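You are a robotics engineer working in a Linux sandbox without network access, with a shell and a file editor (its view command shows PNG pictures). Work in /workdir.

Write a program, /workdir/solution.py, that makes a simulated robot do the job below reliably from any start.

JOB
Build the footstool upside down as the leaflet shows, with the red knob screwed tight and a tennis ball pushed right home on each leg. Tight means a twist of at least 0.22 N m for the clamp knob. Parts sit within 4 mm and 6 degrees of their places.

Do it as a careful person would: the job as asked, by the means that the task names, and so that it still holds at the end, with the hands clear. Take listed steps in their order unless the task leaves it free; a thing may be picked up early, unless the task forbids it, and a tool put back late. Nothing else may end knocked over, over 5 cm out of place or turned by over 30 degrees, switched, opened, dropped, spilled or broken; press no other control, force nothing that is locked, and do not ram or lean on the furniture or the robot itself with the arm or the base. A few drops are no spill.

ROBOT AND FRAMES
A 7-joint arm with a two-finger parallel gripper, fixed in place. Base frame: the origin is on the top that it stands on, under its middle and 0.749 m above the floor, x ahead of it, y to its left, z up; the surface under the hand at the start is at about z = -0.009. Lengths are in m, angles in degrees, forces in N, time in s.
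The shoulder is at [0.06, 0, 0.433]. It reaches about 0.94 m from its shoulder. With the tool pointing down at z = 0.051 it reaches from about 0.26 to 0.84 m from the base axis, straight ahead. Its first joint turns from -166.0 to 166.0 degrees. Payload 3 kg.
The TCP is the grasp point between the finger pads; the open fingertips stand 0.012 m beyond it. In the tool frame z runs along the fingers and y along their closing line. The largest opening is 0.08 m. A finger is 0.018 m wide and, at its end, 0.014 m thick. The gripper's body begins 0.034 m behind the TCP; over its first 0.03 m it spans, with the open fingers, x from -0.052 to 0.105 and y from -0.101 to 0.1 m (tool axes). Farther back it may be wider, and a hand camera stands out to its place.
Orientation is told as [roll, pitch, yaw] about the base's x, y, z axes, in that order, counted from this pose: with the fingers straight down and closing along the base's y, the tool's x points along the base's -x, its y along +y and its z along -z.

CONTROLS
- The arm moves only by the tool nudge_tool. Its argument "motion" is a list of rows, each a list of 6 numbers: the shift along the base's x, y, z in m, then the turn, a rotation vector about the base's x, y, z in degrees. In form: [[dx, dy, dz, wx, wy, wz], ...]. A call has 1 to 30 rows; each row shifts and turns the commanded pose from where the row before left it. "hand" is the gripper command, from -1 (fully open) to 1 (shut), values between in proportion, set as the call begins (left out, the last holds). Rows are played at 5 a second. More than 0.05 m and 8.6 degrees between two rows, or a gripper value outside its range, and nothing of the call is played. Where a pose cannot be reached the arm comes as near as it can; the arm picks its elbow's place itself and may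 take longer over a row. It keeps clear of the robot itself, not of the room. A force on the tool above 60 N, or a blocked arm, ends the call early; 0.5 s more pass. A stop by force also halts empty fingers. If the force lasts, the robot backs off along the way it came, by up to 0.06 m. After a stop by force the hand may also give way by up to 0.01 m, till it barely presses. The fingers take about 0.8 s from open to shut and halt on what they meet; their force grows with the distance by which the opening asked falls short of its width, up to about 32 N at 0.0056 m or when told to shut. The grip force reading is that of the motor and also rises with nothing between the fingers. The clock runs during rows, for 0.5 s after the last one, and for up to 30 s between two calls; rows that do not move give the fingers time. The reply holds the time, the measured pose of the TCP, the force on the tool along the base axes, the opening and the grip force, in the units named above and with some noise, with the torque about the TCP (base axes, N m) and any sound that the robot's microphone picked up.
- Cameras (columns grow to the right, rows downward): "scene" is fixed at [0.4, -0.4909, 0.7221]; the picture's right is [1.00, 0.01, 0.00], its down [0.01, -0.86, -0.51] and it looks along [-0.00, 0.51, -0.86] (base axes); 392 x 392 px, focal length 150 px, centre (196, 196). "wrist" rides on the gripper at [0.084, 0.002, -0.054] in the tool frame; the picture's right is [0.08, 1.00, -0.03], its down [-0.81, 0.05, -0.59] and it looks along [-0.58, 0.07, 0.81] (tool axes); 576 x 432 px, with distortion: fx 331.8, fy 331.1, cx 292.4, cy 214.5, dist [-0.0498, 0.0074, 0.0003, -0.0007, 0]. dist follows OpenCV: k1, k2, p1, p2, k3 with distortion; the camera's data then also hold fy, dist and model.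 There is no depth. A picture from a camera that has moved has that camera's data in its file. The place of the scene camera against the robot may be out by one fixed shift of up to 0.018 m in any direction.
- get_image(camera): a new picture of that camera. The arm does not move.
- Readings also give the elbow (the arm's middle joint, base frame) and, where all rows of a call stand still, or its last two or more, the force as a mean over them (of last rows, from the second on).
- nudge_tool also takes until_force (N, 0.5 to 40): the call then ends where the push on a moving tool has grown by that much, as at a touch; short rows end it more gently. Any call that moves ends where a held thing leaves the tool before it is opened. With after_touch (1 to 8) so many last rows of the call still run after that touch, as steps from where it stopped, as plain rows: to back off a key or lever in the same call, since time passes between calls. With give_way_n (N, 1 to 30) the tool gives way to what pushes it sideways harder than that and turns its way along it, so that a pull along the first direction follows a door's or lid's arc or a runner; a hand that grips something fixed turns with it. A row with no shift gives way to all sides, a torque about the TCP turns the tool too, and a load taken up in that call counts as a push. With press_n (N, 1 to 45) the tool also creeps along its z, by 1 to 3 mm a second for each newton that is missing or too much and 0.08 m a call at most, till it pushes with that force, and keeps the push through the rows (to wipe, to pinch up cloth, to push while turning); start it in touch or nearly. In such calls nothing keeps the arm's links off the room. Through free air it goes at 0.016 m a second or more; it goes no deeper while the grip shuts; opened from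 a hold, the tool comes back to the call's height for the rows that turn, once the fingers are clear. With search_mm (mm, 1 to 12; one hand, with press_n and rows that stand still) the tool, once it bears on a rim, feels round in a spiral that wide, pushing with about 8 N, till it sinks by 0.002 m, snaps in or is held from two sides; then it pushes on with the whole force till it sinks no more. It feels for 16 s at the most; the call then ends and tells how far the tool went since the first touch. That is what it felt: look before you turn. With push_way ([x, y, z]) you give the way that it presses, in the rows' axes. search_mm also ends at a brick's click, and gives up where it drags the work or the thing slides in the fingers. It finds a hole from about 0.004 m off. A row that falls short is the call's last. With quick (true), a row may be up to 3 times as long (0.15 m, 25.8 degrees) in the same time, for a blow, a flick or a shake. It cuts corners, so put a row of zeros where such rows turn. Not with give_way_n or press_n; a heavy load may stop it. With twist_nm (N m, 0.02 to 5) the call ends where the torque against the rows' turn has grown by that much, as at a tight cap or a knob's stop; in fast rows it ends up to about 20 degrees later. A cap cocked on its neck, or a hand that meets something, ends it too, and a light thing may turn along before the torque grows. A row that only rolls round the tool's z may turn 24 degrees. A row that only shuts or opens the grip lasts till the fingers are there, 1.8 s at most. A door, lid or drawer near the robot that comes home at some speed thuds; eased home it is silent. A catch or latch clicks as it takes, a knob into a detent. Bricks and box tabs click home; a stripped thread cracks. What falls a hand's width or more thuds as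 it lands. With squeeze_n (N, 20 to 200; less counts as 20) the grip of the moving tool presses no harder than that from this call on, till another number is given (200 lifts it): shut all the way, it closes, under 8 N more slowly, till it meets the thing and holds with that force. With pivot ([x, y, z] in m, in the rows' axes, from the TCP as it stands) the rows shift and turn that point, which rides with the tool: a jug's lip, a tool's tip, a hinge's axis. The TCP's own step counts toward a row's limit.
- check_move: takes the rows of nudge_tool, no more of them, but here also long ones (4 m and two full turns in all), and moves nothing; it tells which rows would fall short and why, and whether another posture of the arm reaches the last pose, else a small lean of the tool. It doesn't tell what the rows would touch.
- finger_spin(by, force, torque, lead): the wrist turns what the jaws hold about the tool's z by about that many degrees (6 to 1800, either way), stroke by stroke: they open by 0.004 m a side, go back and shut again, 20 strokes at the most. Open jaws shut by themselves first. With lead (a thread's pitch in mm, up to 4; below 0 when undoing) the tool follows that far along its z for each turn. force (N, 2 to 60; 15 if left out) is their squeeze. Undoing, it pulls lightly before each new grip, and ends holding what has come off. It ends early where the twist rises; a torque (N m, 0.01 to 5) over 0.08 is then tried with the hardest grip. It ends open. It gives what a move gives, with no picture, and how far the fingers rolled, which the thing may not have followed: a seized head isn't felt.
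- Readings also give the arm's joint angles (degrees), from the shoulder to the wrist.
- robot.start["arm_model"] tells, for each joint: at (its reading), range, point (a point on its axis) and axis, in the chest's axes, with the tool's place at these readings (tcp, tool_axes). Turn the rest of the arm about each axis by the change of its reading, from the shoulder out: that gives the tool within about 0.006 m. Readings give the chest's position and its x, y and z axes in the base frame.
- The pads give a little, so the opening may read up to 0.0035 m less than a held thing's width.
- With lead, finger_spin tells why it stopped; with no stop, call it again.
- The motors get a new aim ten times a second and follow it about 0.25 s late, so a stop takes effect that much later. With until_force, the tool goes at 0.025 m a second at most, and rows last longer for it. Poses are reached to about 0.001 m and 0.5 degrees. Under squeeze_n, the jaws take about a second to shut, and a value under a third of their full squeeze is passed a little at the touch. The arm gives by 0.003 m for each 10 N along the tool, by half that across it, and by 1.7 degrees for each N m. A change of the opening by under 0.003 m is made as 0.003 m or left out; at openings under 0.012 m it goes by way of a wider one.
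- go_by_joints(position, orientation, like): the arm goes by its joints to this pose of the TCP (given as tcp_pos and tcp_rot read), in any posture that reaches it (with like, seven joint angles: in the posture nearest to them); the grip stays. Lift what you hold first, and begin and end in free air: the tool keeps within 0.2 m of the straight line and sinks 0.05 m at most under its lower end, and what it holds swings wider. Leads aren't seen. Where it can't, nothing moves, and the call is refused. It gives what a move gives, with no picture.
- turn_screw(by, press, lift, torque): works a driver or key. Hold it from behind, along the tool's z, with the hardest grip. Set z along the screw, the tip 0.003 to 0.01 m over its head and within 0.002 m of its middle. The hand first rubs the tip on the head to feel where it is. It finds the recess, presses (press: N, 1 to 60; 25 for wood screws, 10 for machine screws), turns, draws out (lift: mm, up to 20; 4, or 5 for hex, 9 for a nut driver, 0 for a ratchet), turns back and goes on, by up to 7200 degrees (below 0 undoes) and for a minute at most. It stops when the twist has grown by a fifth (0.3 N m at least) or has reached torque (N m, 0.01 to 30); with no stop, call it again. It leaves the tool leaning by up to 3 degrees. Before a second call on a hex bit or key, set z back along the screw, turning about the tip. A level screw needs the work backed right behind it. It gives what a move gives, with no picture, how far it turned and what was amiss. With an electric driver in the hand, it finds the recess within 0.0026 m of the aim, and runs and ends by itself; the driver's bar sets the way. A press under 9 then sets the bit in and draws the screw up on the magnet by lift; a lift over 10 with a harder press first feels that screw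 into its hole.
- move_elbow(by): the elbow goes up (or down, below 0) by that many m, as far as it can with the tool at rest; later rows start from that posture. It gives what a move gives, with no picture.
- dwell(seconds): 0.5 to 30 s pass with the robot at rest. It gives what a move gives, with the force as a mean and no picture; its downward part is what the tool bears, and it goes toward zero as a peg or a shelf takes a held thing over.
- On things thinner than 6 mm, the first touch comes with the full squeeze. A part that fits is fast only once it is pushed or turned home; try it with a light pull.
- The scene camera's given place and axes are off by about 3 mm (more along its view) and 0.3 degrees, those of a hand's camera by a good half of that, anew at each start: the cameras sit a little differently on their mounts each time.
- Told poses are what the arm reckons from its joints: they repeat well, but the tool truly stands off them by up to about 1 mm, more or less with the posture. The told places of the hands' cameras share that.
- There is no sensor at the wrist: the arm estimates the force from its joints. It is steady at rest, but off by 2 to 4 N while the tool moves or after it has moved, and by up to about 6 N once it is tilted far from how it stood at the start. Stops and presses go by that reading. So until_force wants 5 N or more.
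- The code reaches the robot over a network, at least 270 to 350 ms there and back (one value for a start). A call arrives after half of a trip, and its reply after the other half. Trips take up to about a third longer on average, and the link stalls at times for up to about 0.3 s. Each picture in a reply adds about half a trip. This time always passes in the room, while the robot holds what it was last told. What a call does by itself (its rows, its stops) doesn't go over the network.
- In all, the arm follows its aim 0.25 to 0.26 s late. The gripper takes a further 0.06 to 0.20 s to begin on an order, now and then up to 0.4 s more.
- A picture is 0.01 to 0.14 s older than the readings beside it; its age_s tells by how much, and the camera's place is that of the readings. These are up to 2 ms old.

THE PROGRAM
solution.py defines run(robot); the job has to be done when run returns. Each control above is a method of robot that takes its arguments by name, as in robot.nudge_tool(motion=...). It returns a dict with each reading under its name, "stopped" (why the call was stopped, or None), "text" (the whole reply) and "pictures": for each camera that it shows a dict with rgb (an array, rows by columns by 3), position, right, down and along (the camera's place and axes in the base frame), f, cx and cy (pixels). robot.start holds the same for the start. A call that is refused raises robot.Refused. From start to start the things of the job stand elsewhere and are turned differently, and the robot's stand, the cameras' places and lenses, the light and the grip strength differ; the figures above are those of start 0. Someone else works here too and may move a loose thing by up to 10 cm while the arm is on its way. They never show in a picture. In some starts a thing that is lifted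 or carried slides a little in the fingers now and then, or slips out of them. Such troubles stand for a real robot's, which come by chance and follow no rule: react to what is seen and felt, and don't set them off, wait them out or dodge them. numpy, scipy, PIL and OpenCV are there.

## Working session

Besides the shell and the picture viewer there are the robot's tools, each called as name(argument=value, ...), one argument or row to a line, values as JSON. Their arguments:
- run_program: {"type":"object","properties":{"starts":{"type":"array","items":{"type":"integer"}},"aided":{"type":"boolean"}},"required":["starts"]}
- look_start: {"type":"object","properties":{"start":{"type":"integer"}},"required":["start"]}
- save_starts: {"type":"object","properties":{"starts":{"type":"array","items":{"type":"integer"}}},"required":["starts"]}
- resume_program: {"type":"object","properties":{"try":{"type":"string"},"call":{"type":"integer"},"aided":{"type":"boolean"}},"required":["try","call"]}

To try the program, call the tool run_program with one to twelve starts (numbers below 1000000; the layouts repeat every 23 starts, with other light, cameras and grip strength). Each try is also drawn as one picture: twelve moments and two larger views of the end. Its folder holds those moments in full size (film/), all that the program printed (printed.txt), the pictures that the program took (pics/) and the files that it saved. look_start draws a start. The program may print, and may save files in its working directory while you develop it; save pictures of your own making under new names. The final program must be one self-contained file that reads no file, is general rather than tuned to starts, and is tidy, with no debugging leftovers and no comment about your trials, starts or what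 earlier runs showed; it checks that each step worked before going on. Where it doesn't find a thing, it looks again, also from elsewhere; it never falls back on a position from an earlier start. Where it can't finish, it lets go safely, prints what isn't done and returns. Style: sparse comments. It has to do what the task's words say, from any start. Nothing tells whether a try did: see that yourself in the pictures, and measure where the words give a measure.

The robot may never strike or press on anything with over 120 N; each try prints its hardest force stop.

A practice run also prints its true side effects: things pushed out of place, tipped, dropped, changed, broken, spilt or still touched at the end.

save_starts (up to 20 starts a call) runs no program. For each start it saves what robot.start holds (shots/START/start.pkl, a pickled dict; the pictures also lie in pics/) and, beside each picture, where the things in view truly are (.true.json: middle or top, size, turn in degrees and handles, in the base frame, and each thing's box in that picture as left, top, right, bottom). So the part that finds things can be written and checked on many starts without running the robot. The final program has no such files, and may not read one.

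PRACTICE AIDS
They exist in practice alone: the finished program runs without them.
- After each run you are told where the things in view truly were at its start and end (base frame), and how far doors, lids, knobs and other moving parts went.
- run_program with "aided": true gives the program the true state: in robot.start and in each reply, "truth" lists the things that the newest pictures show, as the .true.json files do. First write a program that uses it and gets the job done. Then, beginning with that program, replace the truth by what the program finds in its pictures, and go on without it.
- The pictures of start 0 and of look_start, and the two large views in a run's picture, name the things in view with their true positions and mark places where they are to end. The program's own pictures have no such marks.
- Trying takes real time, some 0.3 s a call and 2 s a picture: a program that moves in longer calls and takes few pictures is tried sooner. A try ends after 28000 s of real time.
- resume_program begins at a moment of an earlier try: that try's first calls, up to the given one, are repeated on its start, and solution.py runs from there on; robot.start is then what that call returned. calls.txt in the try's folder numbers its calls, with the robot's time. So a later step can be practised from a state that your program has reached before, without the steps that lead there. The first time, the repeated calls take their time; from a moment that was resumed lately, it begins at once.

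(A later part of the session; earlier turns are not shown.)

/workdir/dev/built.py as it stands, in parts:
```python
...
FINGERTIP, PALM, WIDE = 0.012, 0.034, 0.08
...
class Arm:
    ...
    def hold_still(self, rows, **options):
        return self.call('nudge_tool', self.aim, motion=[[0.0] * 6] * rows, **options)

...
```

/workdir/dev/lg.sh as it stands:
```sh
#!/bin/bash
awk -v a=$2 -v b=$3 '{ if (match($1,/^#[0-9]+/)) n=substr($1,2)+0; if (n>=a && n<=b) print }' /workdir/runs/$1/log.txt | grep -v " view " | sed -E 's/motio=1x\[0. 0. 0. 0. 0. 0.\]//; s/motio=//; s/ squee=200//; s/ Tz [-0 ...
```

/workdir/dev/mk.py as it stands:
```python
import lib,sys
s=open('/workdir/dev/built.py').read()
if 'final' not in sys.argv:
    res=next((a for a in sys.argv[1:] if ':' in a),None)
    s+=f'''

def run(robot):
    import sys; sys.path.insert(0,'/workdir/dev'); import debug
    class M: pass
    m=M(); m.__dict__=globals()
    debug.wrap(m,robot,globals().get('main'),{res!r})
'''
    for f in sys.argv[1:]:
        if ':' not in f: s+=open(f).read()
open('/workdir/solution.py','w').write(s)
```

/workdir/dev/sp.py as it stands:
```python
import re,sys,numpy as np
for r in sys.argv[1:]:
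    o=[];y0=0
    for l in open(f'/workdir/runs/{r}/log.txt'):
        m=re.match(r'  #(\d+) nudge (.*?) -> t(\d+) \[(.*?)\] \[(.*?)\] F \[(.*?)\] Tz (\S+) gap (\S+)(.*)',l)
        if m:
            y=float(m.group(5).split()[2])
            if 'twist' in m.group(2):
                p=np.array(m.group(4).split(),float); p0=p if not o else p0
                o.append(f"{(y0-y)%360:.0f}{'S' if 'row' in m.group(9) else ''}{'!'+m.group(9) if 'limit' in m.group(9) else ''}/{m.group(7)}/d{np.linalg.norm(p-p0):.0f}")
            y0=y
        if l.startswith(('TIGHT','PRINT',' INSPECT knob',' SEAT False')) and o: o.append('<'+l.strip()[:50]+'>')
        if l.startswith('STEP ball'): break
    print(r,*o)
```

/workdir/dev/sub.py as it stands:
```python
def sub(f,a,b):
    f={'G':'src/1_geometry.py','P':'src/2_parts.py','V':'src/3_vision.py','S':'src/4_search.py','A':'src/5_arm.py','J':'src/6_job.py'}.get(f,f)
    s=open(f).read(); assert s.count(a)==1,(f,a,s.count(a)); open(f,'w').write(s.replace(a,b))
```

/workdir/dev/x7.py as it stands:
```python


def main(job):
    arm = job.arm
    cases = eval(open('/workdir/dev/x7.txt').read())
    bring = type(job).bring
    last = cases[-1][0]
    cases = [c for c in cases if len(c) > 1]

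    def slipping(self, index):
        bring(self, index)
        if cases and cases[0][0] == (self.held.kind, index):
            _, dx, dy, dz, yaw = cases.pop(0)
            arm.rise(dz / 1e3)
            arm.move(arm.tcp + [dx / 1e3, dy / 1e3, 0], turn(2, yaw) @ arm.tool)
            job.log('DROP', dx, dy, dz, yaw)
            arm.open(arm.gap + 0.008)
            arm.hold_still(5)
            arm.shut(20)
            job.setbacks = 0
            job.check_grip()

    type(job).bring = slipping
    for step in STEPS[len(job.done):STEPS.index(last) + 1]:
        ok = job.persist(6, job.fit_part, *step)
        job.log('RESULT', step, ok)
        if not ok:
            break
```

```bash
cd /workdir/dev; ./lg.sh 069_start1002 156 215 150 | grep -v "go_by\|SEAT"; echo "[(('knob',0),)]" > x7.txt; python3 mk.py x7.py 064_start319:181
```

```text
 #156 nudge 1x[5.5 1.7 -0. -0.1 0. 0.1] -> [516.9 83. 198.9] [0.2 -5.8 119. ] F [-0.2 0.4 -2.8] gap 41.6 
DROP 5 2 -15 0
 #157 nudge hand=-0.24 -> [516.9 82.9 199. ] [0.2 -5.8 119. ] F [-0.3 0.2 -1.1] gap 49.5 
 #158 nudge 5x[0. 0. 0. ] -> [516.9 82.9 199. ] [0.2 -5.8 119. ] F [-0.2 0.3 -1. ] gap 49.5 
 #159 nudge hand=1.0 squee=20 -> [516.8 82.9 198.9] [0.2 -5.8 119. ] F [0. 0.5 -0.4] gap 0.0 
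PRINT Setback: the brace slipped out of the fingers above its place.
 #160 nudge 3x[2. -3.9 59.4 ] -> [519. 78.3 258.9] [0.2 -5.8 119. ] F [2.1 -0.4 -0.4] gap 0.0 
STEP brace 0 at #160 cpu 8
 #161 nudge hand=-1.0 -> [519.2 78.4 258.7] [0.2 -5.8 119. ] F [2.1 -0.4 -0.3] gap 79.9 
 INSPECT brace 0 -0.8
 #168 nudge hand=-0.5 -> [620.3 72.2 306.7] [0. -19.9 180. ] F [0.8 -0.1 0.1] gap 59.8 
 #171 nudge 1x[-0.6 0.3 -0.1 0. 0. 0.1] -> [510.6 81. 171. ] [0. 0.1 118.8] F [1. -0.2 -0.1] gap 59.8 
 #172 nudge 16x[0. 0. -62.6 ] until=8 -> [511.3 81.5 108.6] [0. 0.1 118.8] F [1. -0.7 0. ] gap 59.8 
 #173 nudge hand=1.0 squee=36 -> [511.3 81.5 108.8] [-0.1 0.1 118.8] F [0.9 -0.8 0.1] gap 41.6 
 #174 nudge 21x[0. 0. 102. ] -> [511. 81.3 211.6] [-0.1 0.1 118.8] F [1.1 0.3 -0.7] gap 41.6 
 #175 nudge 2x[-0.4 -0.1 25.7 -0.1 -0. -0.1] -> [510.7 81. 237.3] [0. 0.1 118.8] F [1.2 -0.3 -0.9] gap 41.6 
 #176 nudge 2x[0.9 0. -24.7 -0. -0. -0.1] -> [512.2 80.7 211.8] [-0.1 0.1 118.8] F [0.1 1.2 -1.2] gap 41.6 
 HELD brace [512.3 80.5 201.4] s0.93 tool [0.6 -0. 1.1] tilt 0.1/0
 #178 nudge 1x[-0.2 0. -15. ] -> [511.9 81.7 197.8] [-0.1 0.1 118.8] F [0.2 -1.1 -0.2] gap 41.6 
 #179 nudge 30x[0. 0. -96.3 ] until=8 -> [512. 81.4 108.8] [-0.1 0.1 118.8] F [1.5 -0.6 -1.3] gap 41.6 row 30: 
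 LETGO brace [512.1 81.2 98.4] s0.93 tool [-0.1 -0.2 0.1] tilt 0.1/0
 #180 nudge hand=-0.5 -> [512. 81.3 108.7] [-0.1 0.1 118.8] F [0.9 -0.9 -1.2] gap 59.6 
 #181 nudge 7x[0. -0.1 135.4 ] -> [511. 80.9 243.9] [-0.1 0.1 118.8] F [1.2 -1. -1. ] gap 59.6 
 INSPECT brace 0 -2.8
RESULT ('brace', 0) True
STEP knob 0 at #182 cpu 12
 #183 nudge hand=-1.0 -> [511.2 81. 243.5] [-0.1 0.1 118.8] F [1.2 -0.9 -0.9] gap 79.6 
 FOUND knob [396.3 -126.6 -1.7] s0.97 tool [-0.5 0.4 -0.3] tilt 0.0/0
 #188 nudge hand=-0.275 -> [415.2 -96.6 234. ] [-0.3 0.1 -104.9] F [1.5 -1. -1.2] gap 50.6 
 #192 nudge 1x[-0.1 0.3 -0.6 ] -> [396.5 -126.8 77.9] [0. -0.2 -140.5] F [1.3 0.4 0.7] gap 50.6 
 #193 nudge 15x[0. 0. -59.5 ] until=8 -> [396.4 -126.6 17.9] [0. -0.2 -140.5] F [1.6 -0.8 3.7] gap 50.6 
 #194 nudge hand=1.0 squee=24 -> [396.4 -126.6 18. ] [0.1 -0.2 -140.5] F [1.1 -0.9 2. ] gap 31.2 
 #195 nudge 7x[0. 0. 65. ] -> [395.8 -125.6 83.3] [0.1 -0.2 -140.5] F [1.5 0.6 -1.4] gap 31.2 
 GOT knob [396.3 -126.6 -1.7] s0.97 tool [0.1 0.5 64.7] tilt 0.0/0
 #196 nudge 5x[-0.1 0.4 80.1 -0.2 0.1 0.1] -> [395.7 -126.1 162.6] [0. -0.1 -140.6] F [0.7 -0.4 -1.3] gap 31.2 
 #197 nudge 19x[115.6 206.8 182.4 0.1 -4.5 78.7] -> [511.4 81.1 345.3] [0.1 -0.2 -61.8] F [1.5 -1. -0.4] gap 31.2 
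 #198 nudge 10x[-0. 0. -170. ] -> [511.9 81.4 175.5] [0.1 -0.2 -61.9] F [1.1 -0.7 0. ] gap 31.2 
 HELD knob [511.9 81.5 155.8] s0.99 tool [-0.4 -0.4 0.3] tilt 0.1/0
 #200 nudge 1x[-0.1 0.2 -15. 0. 0. -0.3] -> [512.2 81.5 160.4] [0.1 -0.2 -61.9] F [-0.6 -0.9 -0.6] gap 31.2 
 #201 nudge 12x[0. 0. -27.5 ] until=8 -> [511.3 81.5 140.4] [0.1 -0.2 -61.9] F [0.6 0.4 0.4] gap 31.2 row 10: 
 #202 nudge 8x[0. 0. 0. ] press=12 -> [511.4 81.5 140.3] [0. -0.2 -61.9] F [-3.3 -0.5 11.1] gap 31.2 
 LETGO knob [511.4 81.6 120.6] s0.99 tool [0.3 0.6 -0.5] tilt 0.0/0
 #203 nudge hand=-0.275 -> [511.3 81.5 140.2] [0. -0.2 -61.9] F [0.5 0.1 0.1] gap 51.3 
 #204 nudge 6x[0. 0. 103.8 ] -> [511. 81.3 239.8] [0. -0.2 -61.9] F [1. -0.7 -1.1] gap 51.3 
 INSPECT knob 0 5.8
 #207 nudge 11x[0. 0. -60. -0. 0. 60.] -> [511.5 81.2 139.5] [0. 0.3 70.2] F [0.5 -0.1 0.4] gap 51.3 
 #208 nudge hand=1.0 squee=20 -> [511.5 81.3 139.3] [0. 0.3 70.1] F [0.3 0. 0.2] gap 32.1 
 #209 nudge 16x[0. 0. 0. -0. -0. -120.] twist=0.18 -> [511.5 81.3 139.3] [0. -0.1 60.5] F [1. -0.3 0.5] gap 32.1 row 3: the torque grew by the amount 
 #210 nudge hand=-0.275 -> [511.4 81.2 139.2] [0. -0.1 60.5] F [1. -0.8 0.5] gap 51.3 
 #212 nudge 2x[-0.1 -0.1 0.8 -0.1 0. 9.7] -> [511.6 81.5 140.2] [0. -0.1 70.3] F [-0.2 -0.4 -1. ] gap 51.3 
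 #213 nudge hand=1.0 squee=20 -> [511.6 81.4 140. ] [0. -0.1 70.1] F [0.2 -0.2 -1. ] gap 31.9 
 #214 nudge 16x[0. 0. 0. -0. -0. -120.] twist=0.18 -> [511.4 81.2 139.7] [0. -0.1 -49.9] F [1.2 -0.8 0.6] gap 31.9 
 #215 nudge hand=-0.275 -> [511.4 81.2 139.7] [0. -0.1 -49.9] F [1.5 -0.8 0.6] gap 50.8 
```

resume_program(
  try="064_start319",
  call=181,
  aided=true,
)

```text
start 319: the program ran to its end; ended at 1045 s after 265 calls; force stops 1, the hardest at 72 N; side effects: none; picture: runs/070_start319/film.png
truly, at the start (base frame, m): footstool leg middle [0.32, 0.535, 0.079], turned -68.0 degrees; footstool leg middle [0.42, -0.128, 0.079], turned 115.0 degrees; footstool leg middle [0.331, 0.467, 0.079], turned -85.0 degrees; footstool leg middle [0.438, -0.194, 0.079], turned -127.0 degrees; cross brace middle [0.299, -0.174, 0.008], turned -159.0 degrees; tennis ball middle [0.24, 0.502, 0.03], turned -150.0 degrees; tennis ball middle [0.256, 0.405, 0.03], turned 34.0 degrees; tennis ball middle [0.143, 0.486, 0.03], turned 1.0 degrees; tennis ball middle [0.159, 0.389, 0.03], turned 80.0 degrees; clamp knob middle [0.4, -0.052, 0.011], turned 63.0 degrees; tennis ball tray middle [0.233, 0.451, 0.01], turned -81.0 degrees
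truly, at the end (base frame, m): footstool leg middle [0.42, 0.212, 0.098], turned -105.0 degrees; footstool leg middle [0.298, 0.249, 0.098], turned 118.0 degrees; footstool leg middle [0.383, 0.089, 0.098], turned -93.0 degrees; footstool leg middle [0.261, 0.126, 0.098], turned -64.0 degrees; cross brace middle [0.341, 0.169, 0.111], turned -107.0 degrees; tennis ball middle [0.24, 0.502, 0.03], turned -150.0 degrees; tennis ball middle [0.256, 0.405, 0.03], turned 34.0 degrees; tennis ball middle [0.143, 0.486, 0.03], turned 1.0 degrees; tennis ball middle [0.159, 0.389, 0.03], turned 80.0 degrees; clamp knob middle [0.341, 0.169, 0.13], turned -11.0 degrees; footstool seat middle [0.341, 0.169, 0.063], turned -107.0 degrees; tennis ball tray middle [0.233, 0.451, 0.01], turned -81.0 degrees; footstool leaflet middle [0.476, 0.508, 0.123], turned -80.0 degrees; brace tray middle [0.323, -0.156, 0.01], turned -74.0 degrees
```

```bash
cd /workdir/dev; python3 ev.py 070; ./lg.sh 070_start319 186 194 150
```

```text
== 070_start319 #235 got knob tilt 177.4/180 pitch 163; #235 putdown; #264 got knob tilt 90.2/90 pitch 70; #264 putdown; #443 FORCE 72; #444 TIGHT 0.6742857142857143 [0.13, 0.68, 0.67]
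 #187 go_by [-4 -7 0 139 0 48 -184] -> [529.7 -30.8 352.1] [0. 0.1 -179.7] F [0. -1.4 -2.5] gap 79.8 
 #189 go_by [-29 -24 0 156 0 48 -104] -> [385.2 -182.5 352.4] [0. -0.3 74.7] F [1.2 2.5 -3.6] gap 79.8 
 #191 go_by [14 -42 0 169 0 53 89] -> [346.7 69.1 352.1] [-0.1 -0.2 -75.1] F [2. -1.3 -1. ] gap 79.8 
 #193 go_by [57 -35 0 145 0 77 44] -> [244.3 282.3 466.5] [-5.3 4.8 12.3] F [2. -0.1 -1.2] gap 79.8 
 #194 go_by [100 -28 0 122 0 100 0] -> [-0.9 342.9 583.9] [0.1 13.8 100.2] F [0.8 -0.6 -0.1] gap 79.8 ['thud'] 
```

```bash
cd /workdir/dev; ./lg.sh 070_start319 420 446 170 | grep -v SEAT; grep -A6 "HELD knob" ../runs/070_start319/log.txt | tail -6 | cut -c1-170; python3 sp.py 070_start319; echo "[(('brace',0),8,3,-25,0)]" > x7.txt; python3 mk.py x7.py 066_start1002:136
```

```text
 #420 nudge 4x[0.2 0.1 3. -0.2 0.2 23.9] -> [340. 169.2 139.6] [0.2 0.3 85.3] F [2.1 0. -2.1] gap 50.8 
 #421 nudge hand=1.0 squee=30 -> [340.2 169.1 139.4] [0.2 0.3 85.4] F [2.7 -0.2 -1.8] gap 32.3 
 #422 nudge 1x[0. 0. 0. 0. 0. -3.] press=8 -> [340.2 169.1 139.4] [0.1 0.3 83.3] F [1.9 -4.8 6.8] gap 32.3 
 #423 nudge 1x[0. 0. 0. 0. 0. -3.] press=8 -> [340.2 169.2 139.3] [0. 0.2 80.5] F [0.8 -2.8 8.9] gap 32.5 
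 #424 nudge 1x[0. 0. 0. 0. 0. -3.] press=8 -> [340.2 169.2 139.2] [-0.1 0.2 77.6] F [-0.6 -4.1 10.1] gap 32.5 
 #425 nudge 1x[0. 0. 0. 0. 0. -3.] press=8 -> [340.2 169.2 139.2] [-0.2 0.2 74.6] F [-0.5 -2.2 8.2] gap 32.5 
 #426 nudge 1x[0. 0. 0. 0. 0. -3.] press=8 -> [340.2 169.2 139.1] [-0.2 0.2 71.8] F [-1.5 -1.6 7.4] gap 32.5 
 #427 nudge 1x[0. 0. 0. 0. 0. -3.] press=8 -> [340.2 169.2 139.1] [-0.1 0. 69. ] F [-0.2 -2.5 6.3] gap 32.5 
 #428 nudge 1x[0. 0. 0. 0. 0. -3.] press=8 -> [340.4 169.4 139.1] [-0.2 0.2 65.8] F [-0.6 -2.3 7.1] gap 32.8 
 #429 nudge 1x[0. 0. 0. 0. 0. -3.] press=8 -> [340.5 169.4 139. ] [-0.1 0. 63. ] F [-0.7 -2.3 8.4] gap 32.5 
 #430 nudge hand=-0.275 -> [340.4 169.4 138.9] [0. 0. 62.8] F [0.5 0.3 -1. ] gap 50.6 
 #432 nudge 4x[-0.1 -0.5 0.3 0. 0.1 22.3] -> [339.7 168.6 136.4] [0.1 0.3 83.7] F [0.9 0.1 -1.7] gap 50.6 
 #433 nudge 1x[0.7 0.3 2.9 0.3 -0.1 1.6] -> [341. 168.9 139.2] [0.2 0. 85.3] F [1.2 0.5 -2.5] gap 50.6 
 #434 nudge hand=1.0 squee=30 -> [340.3 168.7 139.1] [0.4 0.1 85.4] F [-2.3 -1.1 -1.5] gap 32.8 
 #435 nudge 1x[0. 0. 0. 0. 0. -3.] press=8 -> [340.3 169.1 138.9] [0.1 0. 83.5] F [-4.3 0. 6.6] gap 32.8 
 #436 nudge 1x[0. 0. 0. 0. 0. -3.] press=8 -> [340.3 168.9 138.7] [0.2 0. 80.7] F [-4. -2.3 7.7] gap 32.8 
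 #437 nudge 1x[0. 0. 0. 0. 0. -3.] press=8 -> [340.3 169. 138.7] [0.1 0. 77.6] F [-4.3 -2.5 5.8] gap 32.3 
 #438 nudge 1x[0. 0. 0. 0. 0. -3.] press=8 -> [340.3 169.2 138.7] [0. 0. 74.6] F [-4.7 -0.4 9.2] gap 32.1 
 #439 nudge 1x[0. 0. 0. 0. 0. -3.] press=8 -> [340.3 168.7 138.7] [0. -0.1 71.8] F [-3.3 -2. 6.9] gap 31.9 
 #440 nudge 1x[0. 0. 0. 0. 0. -3.] press=8 -> [340.2 168.7 138.7] [0. 0. 68.8] F [-3.8 -3.1 10.7] gap 31.9 
 #441 nudge 1x[0. 0. 0. 0. 0. -3.] press=8 -> [340.2 168.7 138.7] [0. 0. 65.8] F [-3.2 -4. 11.5] gap 31.9 
 #442 nudge 1x[0. 0. 0. 0. 0. -3.] press=8 -> [340.3 168.8 138.7] [0. 0. 63.] F [-4.3 -1.9 5.5] gap 31.9 
 #443 nudge hand=-0.275 -> [339.8 168.9 139. ] [-0.1 0. 62.5] F [2. 0. -1.7] gap 50.8 row 1: passed its limit at 72 N (the readings 
 #444 nudge 6x[0. 0. 107. ] -> [339.1 168.7 246. ] [-0.1 -0.1 62.6] F [1.3 0.5 -1.1] gap 35.9 
TIGHT 0.6742857142857143 [0.13, 0.68, 0.67]
RESULT ('knob', 0) True
END [('leg', 0), ('leg', 1), ('leg', 2), ('leg', 3), ('brace', 0), ('knob', 0)]
  #293 nudge motio=1x[ -0.    0.2 -15.4   0.   -0.    0.2] -> t700 [341.  169.4 166.5] [  0.2   0.  161.2] F [ 1. -1.  1.] Tz 0.1 gap 32.8   
  #294 nudge motio=12x[  0.    0.  -28.3   0.    0.    0. ] until=8 -> t703 [340.3 169.  145.5] [  0.2   0.  161.2] F [ 2.2  0.5 -1.1] Tz 0.0 gap 32.8 row 11:   
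  #295 nudge motio=8x[0. 0. 0. 0. 0. 0.] press=12 -> t706 [340.4 169.1 145.5] [  0.2   0.  161.2] F [-3.6 -2.3 14.4] Tz 0.01 gap 32.5   
 LETGO knob [340.3 169.1 125.3] s0.99 err [ 0.3  0.1 -0.4] tool [ 0.3 -0.2  0.4] tilt 0.2/0 yaw 93.7/-102.0
  #296 nudge motio=1x[0. 0. 0. 0. 0. 0.] hand=-0.275 squee=200 -> t707 [340.2 169.  145.4] [  0.2   0.  161.2] F [ 0.6 -0.3 -0.2] Tz -0.02 gap 50.6   
  #297 nudge motio=6x[ -0.1   0.  100.5   0.    0.    0. ] -> t709 [340.2 169.1 242.5] [  0.    0.  161.2] F [ 0.9  0.5 -4.4] Tz -0.06 gap 50.6   
070_start319 120/-0.08/d0 120S/0.18/d0 120/-0.01/d1 120/0.07/d1 120/-0.01/d1 120/-0.1/d2 32S/0.1/d2 120/0.07/d1 120/-0.01/d1 120/0.0/d1 120/-0.03/d1 120/0.02/d0 120/-0.02/d1 120/-0.04/d1 47S/0.05/d1 120/0.02/d1 120/-0.01/d3 120/0.0/d1 7S/0.04/d1 10S/-0.06/d1 1S/-0.05/d1 <INSPECT knob 0 -0.5> <TIGHT 0.6742857142857143 [0.13, 0.68, 0.67]>
```

resume_program(
  try="066_start1002",
  call=136,
  aided=true,
)

```text
start 1002: the program ran to its end; ended at 386 s after 34 calls; force stops 0; side effects: none; picture: runs/071_start1002/film.png
truly, at the start (base frame, m): footstool leg middle [0.82, 0.283, 0.075], turned -71.0 degrees; footstool leg middle [0.364, -0.158, 0.075], turned 174.0 degrees; footstool leg middle [0.773, 0.235, 0.075], turned -58.0 degrees; footstool leg middle [0.319, -0.209, 0.075], turned 52.0 degrees; cross brace middle [0.264, -0.069, 0.006], turned -139.0 degrees; tennis ball middle [0.749, 0.327, 0.028], turned -169.0 degrees; tennis ball middle [0.681, 0.259, 0.028], turned -88.0 degrees; tennis ball middle [0.681, 0.395, 0.028], turned 40.0 degrees; tennis ball middle [0.613, 0.327, 0.028], turned -179.0 degrees; footstool seat middle [0.512, 0.081, 0.06], turned -151.0 degrees; tennis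 ball tray middle [0.705, 0.303, 0.008], turned -135.0 degrees; brace tray middle [0.292, -0.095, 0.008], turned -132.0 degrees
truly, at the end (base frame, m): footstool leg middle [0.596, 0.057, 0.094], turned -84.0 degrees; footstool leg middle [0.427, 0.106, 0.094], turned -98.0 degrees; footstool leg middle [0.487, -0.003, 0.094], turned -80.0 degrees; footstool leg middle [0.536, 0.166, 0.094], turned 163.0 degrees; cross brace middle [0.512, 0.081, 0.106], turned -151.0 degrees; tennis ball middle [0.749, 0.327, 0.028], turned -169.0 degrees; tennis ball middle [0.681, 0.259, 0.028], turned -88.0 degrees; tennis ball middle [0.681, 0.395, 0.028], turned 40.0 degrees; tennis ball middle [0.613, 0.327, 0.028], turned -179.0 degrees; footstool seat middle [0.512, 0.081, 0.06], turned -151.0 degrees; brace tray middle [0.292, -0.094, 0.008], turned -132.0 degrees; tennis ball tray middle [0.705, 0.303, 0.008], turned -135.0 degrees; footstool leaflet middle [0.883, 0.129, 0.119], turned -134.0 degrees
```

```bash
cd /workdir/dev; python3 ev.py 071; ./lg.sh 071_start1002 156 260 150 | grep -v "go_by\|SEAT\|nudge"
```

```text
== 071_start1002 #156 DROP 8 3 -25 0
DROP 8 3 -25 0
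 LETGO brace [511.8 81.9 105.2] s0.97 tool [-1.5 -0.2 -6.6] tilt 0.1/0
 INSPECT brace 0 -1.9
RESULT ('brace', 0) True
END [('leg', 0), ('leg', 1), ('leg', 2), ('leg', 3), ('brace', 0)]
```

```bash
cd /workdir; cat > solution.py <<'E'
def run(robot):
    Z=[[0]*6]
    def p(tag,r): print(tag,r['t'],r['finger_gap'],r['grasp_force'],r['wrist_force'],(r['stopped'] or '')[40:75])
    p('s',robot.start)
    for i in range(12):
        k=dict(squeeze_n=200) if i>=6 else {}
        p('open'+str(k),robot.nudge_tool(motion=Z,hand=-0.275,**k))
        r=robot.nudge_tool(motion=Z,hand=-0.275,**k)
        if i<2: p(' again',r)
        r=robot.nudge_tool(motion=Z,hand=1,squeeze_n=30)
        if i<2: p(' shut',r)
        robot.nudge_tool(motion=Z,press_n=8)
    for h in (-.275,-1,0.0): p(f'hand {h}',robot.nudge_tool(motion=Z,hand=h))
E
```

```text
(no output)
```

resume_program(
  try="070_start319",
  call=442,
)

```text
start 319: the program ran to its end; ended at 1094 s after 51 calls; force stops 0; side effects: the hand isn't clear of fs brace; picture: runs/072_start319/film.png
truly, at the start (base frame, m): footstool leg middle [0.32, 0.535, 0.079], turned -68.0 degrees; footstool leg middle [0.42, -0.128, 0.079], turned 115.0 degrees; footstool leg middle [0.331, 0.467, 0.079], turned -85.0 degrees; footstool leg middle [0.438, -0.194, 0.079], turned -127.0 degrees; cross brace middle [0.299, -0.174, 0.008], turned -159.0 degrees; tennis ball middle [0.24, 0.502, 0.03], turned -150.0 degrees; tennis ball middle [0.256, 0.405, 0.03], turned 34.0 degrees; tennis ball middle [0.143, 0.486, 0.03], turned 1.0 degrees; tennis ball middle [0.159, 0.389, 0.03], turned 80.0 degrees; clamp knob middle [0.4, -0.052, 0.011], turned 63.0 degrees; tennis ball tray middle [0.233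, 0.451, 0.01], turned -81.0 degrees
truly, at the end (base frame, m): footstool leg middle [0.42, 0.212, 0.098], turned -105.0 degrees; footstool leg middle [0.298, 0.249, 0.098], turned 117.0 degrees; footstool leg middle [0.383, 0.09, 0.098], turned -94.0 degrees; footstool leg middle [0.261, 0.127, 0.098], turned -64.0 degrees; cross brace middle [0.34, 0.169, 0.111], turned -107.0 degrees; tennis ball middle [0.24, 0.502, 0.03], turned -150.0 degrees; tennis ball middle [0.256, 0.405, 0.03], turned 34.0 degrees; tennis ball middle [0.143, 0.486, 0.03], turned 1.0 degrees; tennis ball middle [0.159, 0.389, 0.03], turned 80.0 degrees; clamp knob middle [0.34, 0.169, 0.132], turned 150.0 degrees; footstool seat middle [0.34, 0.169, 0.063], turned -107.0 degrees; tennis ball tray middle [0.233, 0.451, 0.01], turned -81.0 degrees; brace tray middle [0.323, -0.156, 0.01], turned -74.0 degrees; footstool leaflet middle [0.476, 0.508, 0.123], turned -80.0 degrees
s 1013.6 0.0328 24.7 [-4.7, -3.6, 10.0] 
open{} 1015.5 0.0508 0.1 [1.2, -0.3, -0.6] 
 again 1016.6 0.0508 0.0 [1.2, -0.5, -0.6] 
 shut 1018.9 0.0328 25.7 [0.9, 0.0, -0.1] 
open{} 1021.8 0.0508 0.2 [1.1, -0.8, -0.5] 
 again 1022.9 0.0508 0.1 [1.2, -0.7, -0.6] 
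 shut 1025.3 0.0328 25.2 [0.8, -1.2, 1.2] 
open{} 1028.1 0.0508 0.2 [1.7, -1.0, -0.7] 
open{} 1034.2 0.0508 0.0 [1.6, -1.5, -1.2] 
open{} 1040.5 0.0508 0.0 [1.6, -1.5, -1.9] 
open{} 1046.3 0.0508 0.0 [1.5, -1.6, -1.8] 
open{'squeeze_n': 200} 1052.4 0.0508 0.0 [0.9, -1.6, -1.6] 
open{'squeeze_n': 200} 1058.6 0.0508 0.2 [1.4, -1.4, -1.6] 
open{'squeeze_n': 200} 1065.2 0.0508 0.1 [1.1, -0.8, -1.4] 
open{'squeeze_n': 200} 1071.3 0.0508 0.1 [1.0, -1.2, -0.8] 
open{'squeeze_n': 200} 1077.3 0.0508 0.0 [0.5, -0.7, -1.4] 
open{'squeeze_n': 200} 1083.2 0.0508 0.1 [0.7, -0.6, -0.8] 
hand -0.275 1089.3 0.0508 0.1 [0.1, -0.5, -0.7] 
hand -1 1090.8 0.0798 0.2 [0.0, -0.5, -0.6] 
hand 0.0 1093.6 0.0399 0.1 [0.2, -0.5, -0.8]
```

```bash
cd /workdir/dev; python3 - <<'E'
from sub import sub
sub('A','''        for _ in range(4):
            if abs(gap - self.gap) < 0.002 or not self.hold_still(1, hand=float(1 - 2 * gap / WIDE), squeeze_n=200):
                return
''','''        stopped = None
        for _ in range(4):
            if stopped or abs(gap - self.gap) > 0.002:
                stopped = self.hold_still(1, hand=float(1 - 2 * gap / WIDE))
''')
E
sed -i 's/            arm.hold_still(5)/            arm.hold_still(5); arm.rise(0.025)/' x7.py; python3 mk.py x7.py 066_start1002:136
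```

```text
(no output)
```

resume_program(
  try="066_start1002",
  call=136,
  aided=true,
)

```text
start 1002: the program ran to its end; ended at 479 s after 63 calls; force stops 0; side effects: none; picture: runs/073_start1002/film.png
truly, at the start (base frame, m): footstool leg middle [0.82, 0.283, 0.075], turned -71.0 degrees; footstool leg middle [0.364, -0.158, 0.075], turned 174.0 degrees; footstool leg middle [0.773, 0.235, 0.075], turned -58.0 degrees; footstool leg middle [0.319, -0.209, 0.075], turned 52.0 degrees; cross brace middle [0.264, -0.069, 0.006], turned -139.0 degrees; tennis ball middle [0.749, 0.327, 0.028], turned -169.0 degrees; tennis ball middle [0.681, 0.259, 0.028], turned -88.0 degrees; tennis ball middle [0.681, 0.395, 0.028], turned 40.0 degrees; tennis ball middle [0.613, 0.327, 0.028], turned -179.0 degrees; footstool seat middle [0.512, 0.081, 0.06], turned -151.0 degrees; tennis ball tray middle [0.705, 0.303, 0.008], turned -135.0 degrees; brace tray middle [0.292, -0.095, 0.008], turned -132.0 degrees
truly, at the end (base frame, m): footstool leg middle [0.596, 0.057, 0.094], turned -82.0 degrees; footstool leg middle [0.427, 0.106, 0.094], turned -97.0 degrees; footstool leg middle [0.487, -0.003, 0.094], turned -79.0 degrees; footstool leg middle [0.536, 0.166, 0.094], turned 164.0 degrees; cross brace middle [0.512, 0.081, 0.106], turned -151.0 degrees; tennis ball middle [0.749, 0.327, 0.028], turned -169.0 degrees; tennis ball middle [0.681, 0.259, 0.028], turned -88.0 degrees; tennis ball middle [0.681, 0.395, 0.028], turned 40.0 degrees; tennis ball middle [0.613, 0.327, 0.028], turned -179.0 degrees; footstool seat middle [0.512, 0.081, 0.06], turned -151.0 degrees; brace tray middle [0.292, -0.094, 0.008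], turned -132.0 degrees; tennis ball tray middle [0.705, 0.303, 0.008], turned -135.0 degrees; footstool leaflet middle [0.883, 0.129, 0.119], turned -134.0 degrees
```

```bash
cd /workdir/dev; python3 ev.py 073; ./lg.sh 073_start1002 156 260 150 | grep -v "go_by\|SEAT\|nudge"
```

```text
== 073_start1002 #156 DROP 8 3 -25 0; #168 the brace is not in its place.
DROP 8 3 -25 0
PRINT Setback: the brace slipped out of the fingers above its place.
STEP brace 0 at #161 cpu 7
PRINT Setback: the brace is not in its place.
STEP brace 0 at #169 cpu 8
 FOUND brace [518.8 84.7 170.5] s0.93 tool [-0.3 0.1 0.1] tilt 0.1/0
 FOUND knob [396.2 -127.2 -2.2] s0.87 no truth
 FOUND ball [681. 258.8 26. ] s1.00 tool [0.1 0.1 0.6] tilt 0.0/0
 FOUND brace [518.8 84.8 170.4] s0.91 tool [0.3 0.1 -0. ] tilt 0.0/0
 FOUND knob [396.4 -127.1 -2. ] s0.92 no truth
 FOUND ball [681. 258.9 26.1] s1.00 tool [0.3 -0. 0.5] tilt 0.0/0
 FOUND ball [613.1 327. 26.3] s0.89 tool [0.1 -0.1 0.4] tilt 0.0/0
 FOUND ball [749. 326.2 26.2] s0.76 tool [0.9 -0.2 0.3] tilt 0.0/0
 GOT brace [518.8 84.8 170.4] s0.91 tool [0.4 -0.8 65.1] tilt 0.0/0
 HELD brace [511.9 81. 200.9] s0.90 tool [0.4 -0.7 0.6] tilt 0.1/0
 LETGO brace [511.8 81.1 98.6] s0.90 tool [-0.2 0.2 -0.1] tilt 0.0/0
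 INSPECT brace 0 -2.6
RESULT ('brace', 0) True
END [('leg', 0), ('leg', 1), ('leg', 2), ('leg', 3), ('brace', 0)]
```

```bash
cd /workdir/dev; python3 - <<'E'
from sub import sub
sub('J','''            if twist > least:
                return
''','''            if twist > least:
                print(f'The knob is tight at {twist:.2f} N m.')
                return
''')
E
python3 mk.py final; awk 'length>120' ../solution.py; cp ../solution.py ../tmp/final_074.py
```

```text
(no output)
```

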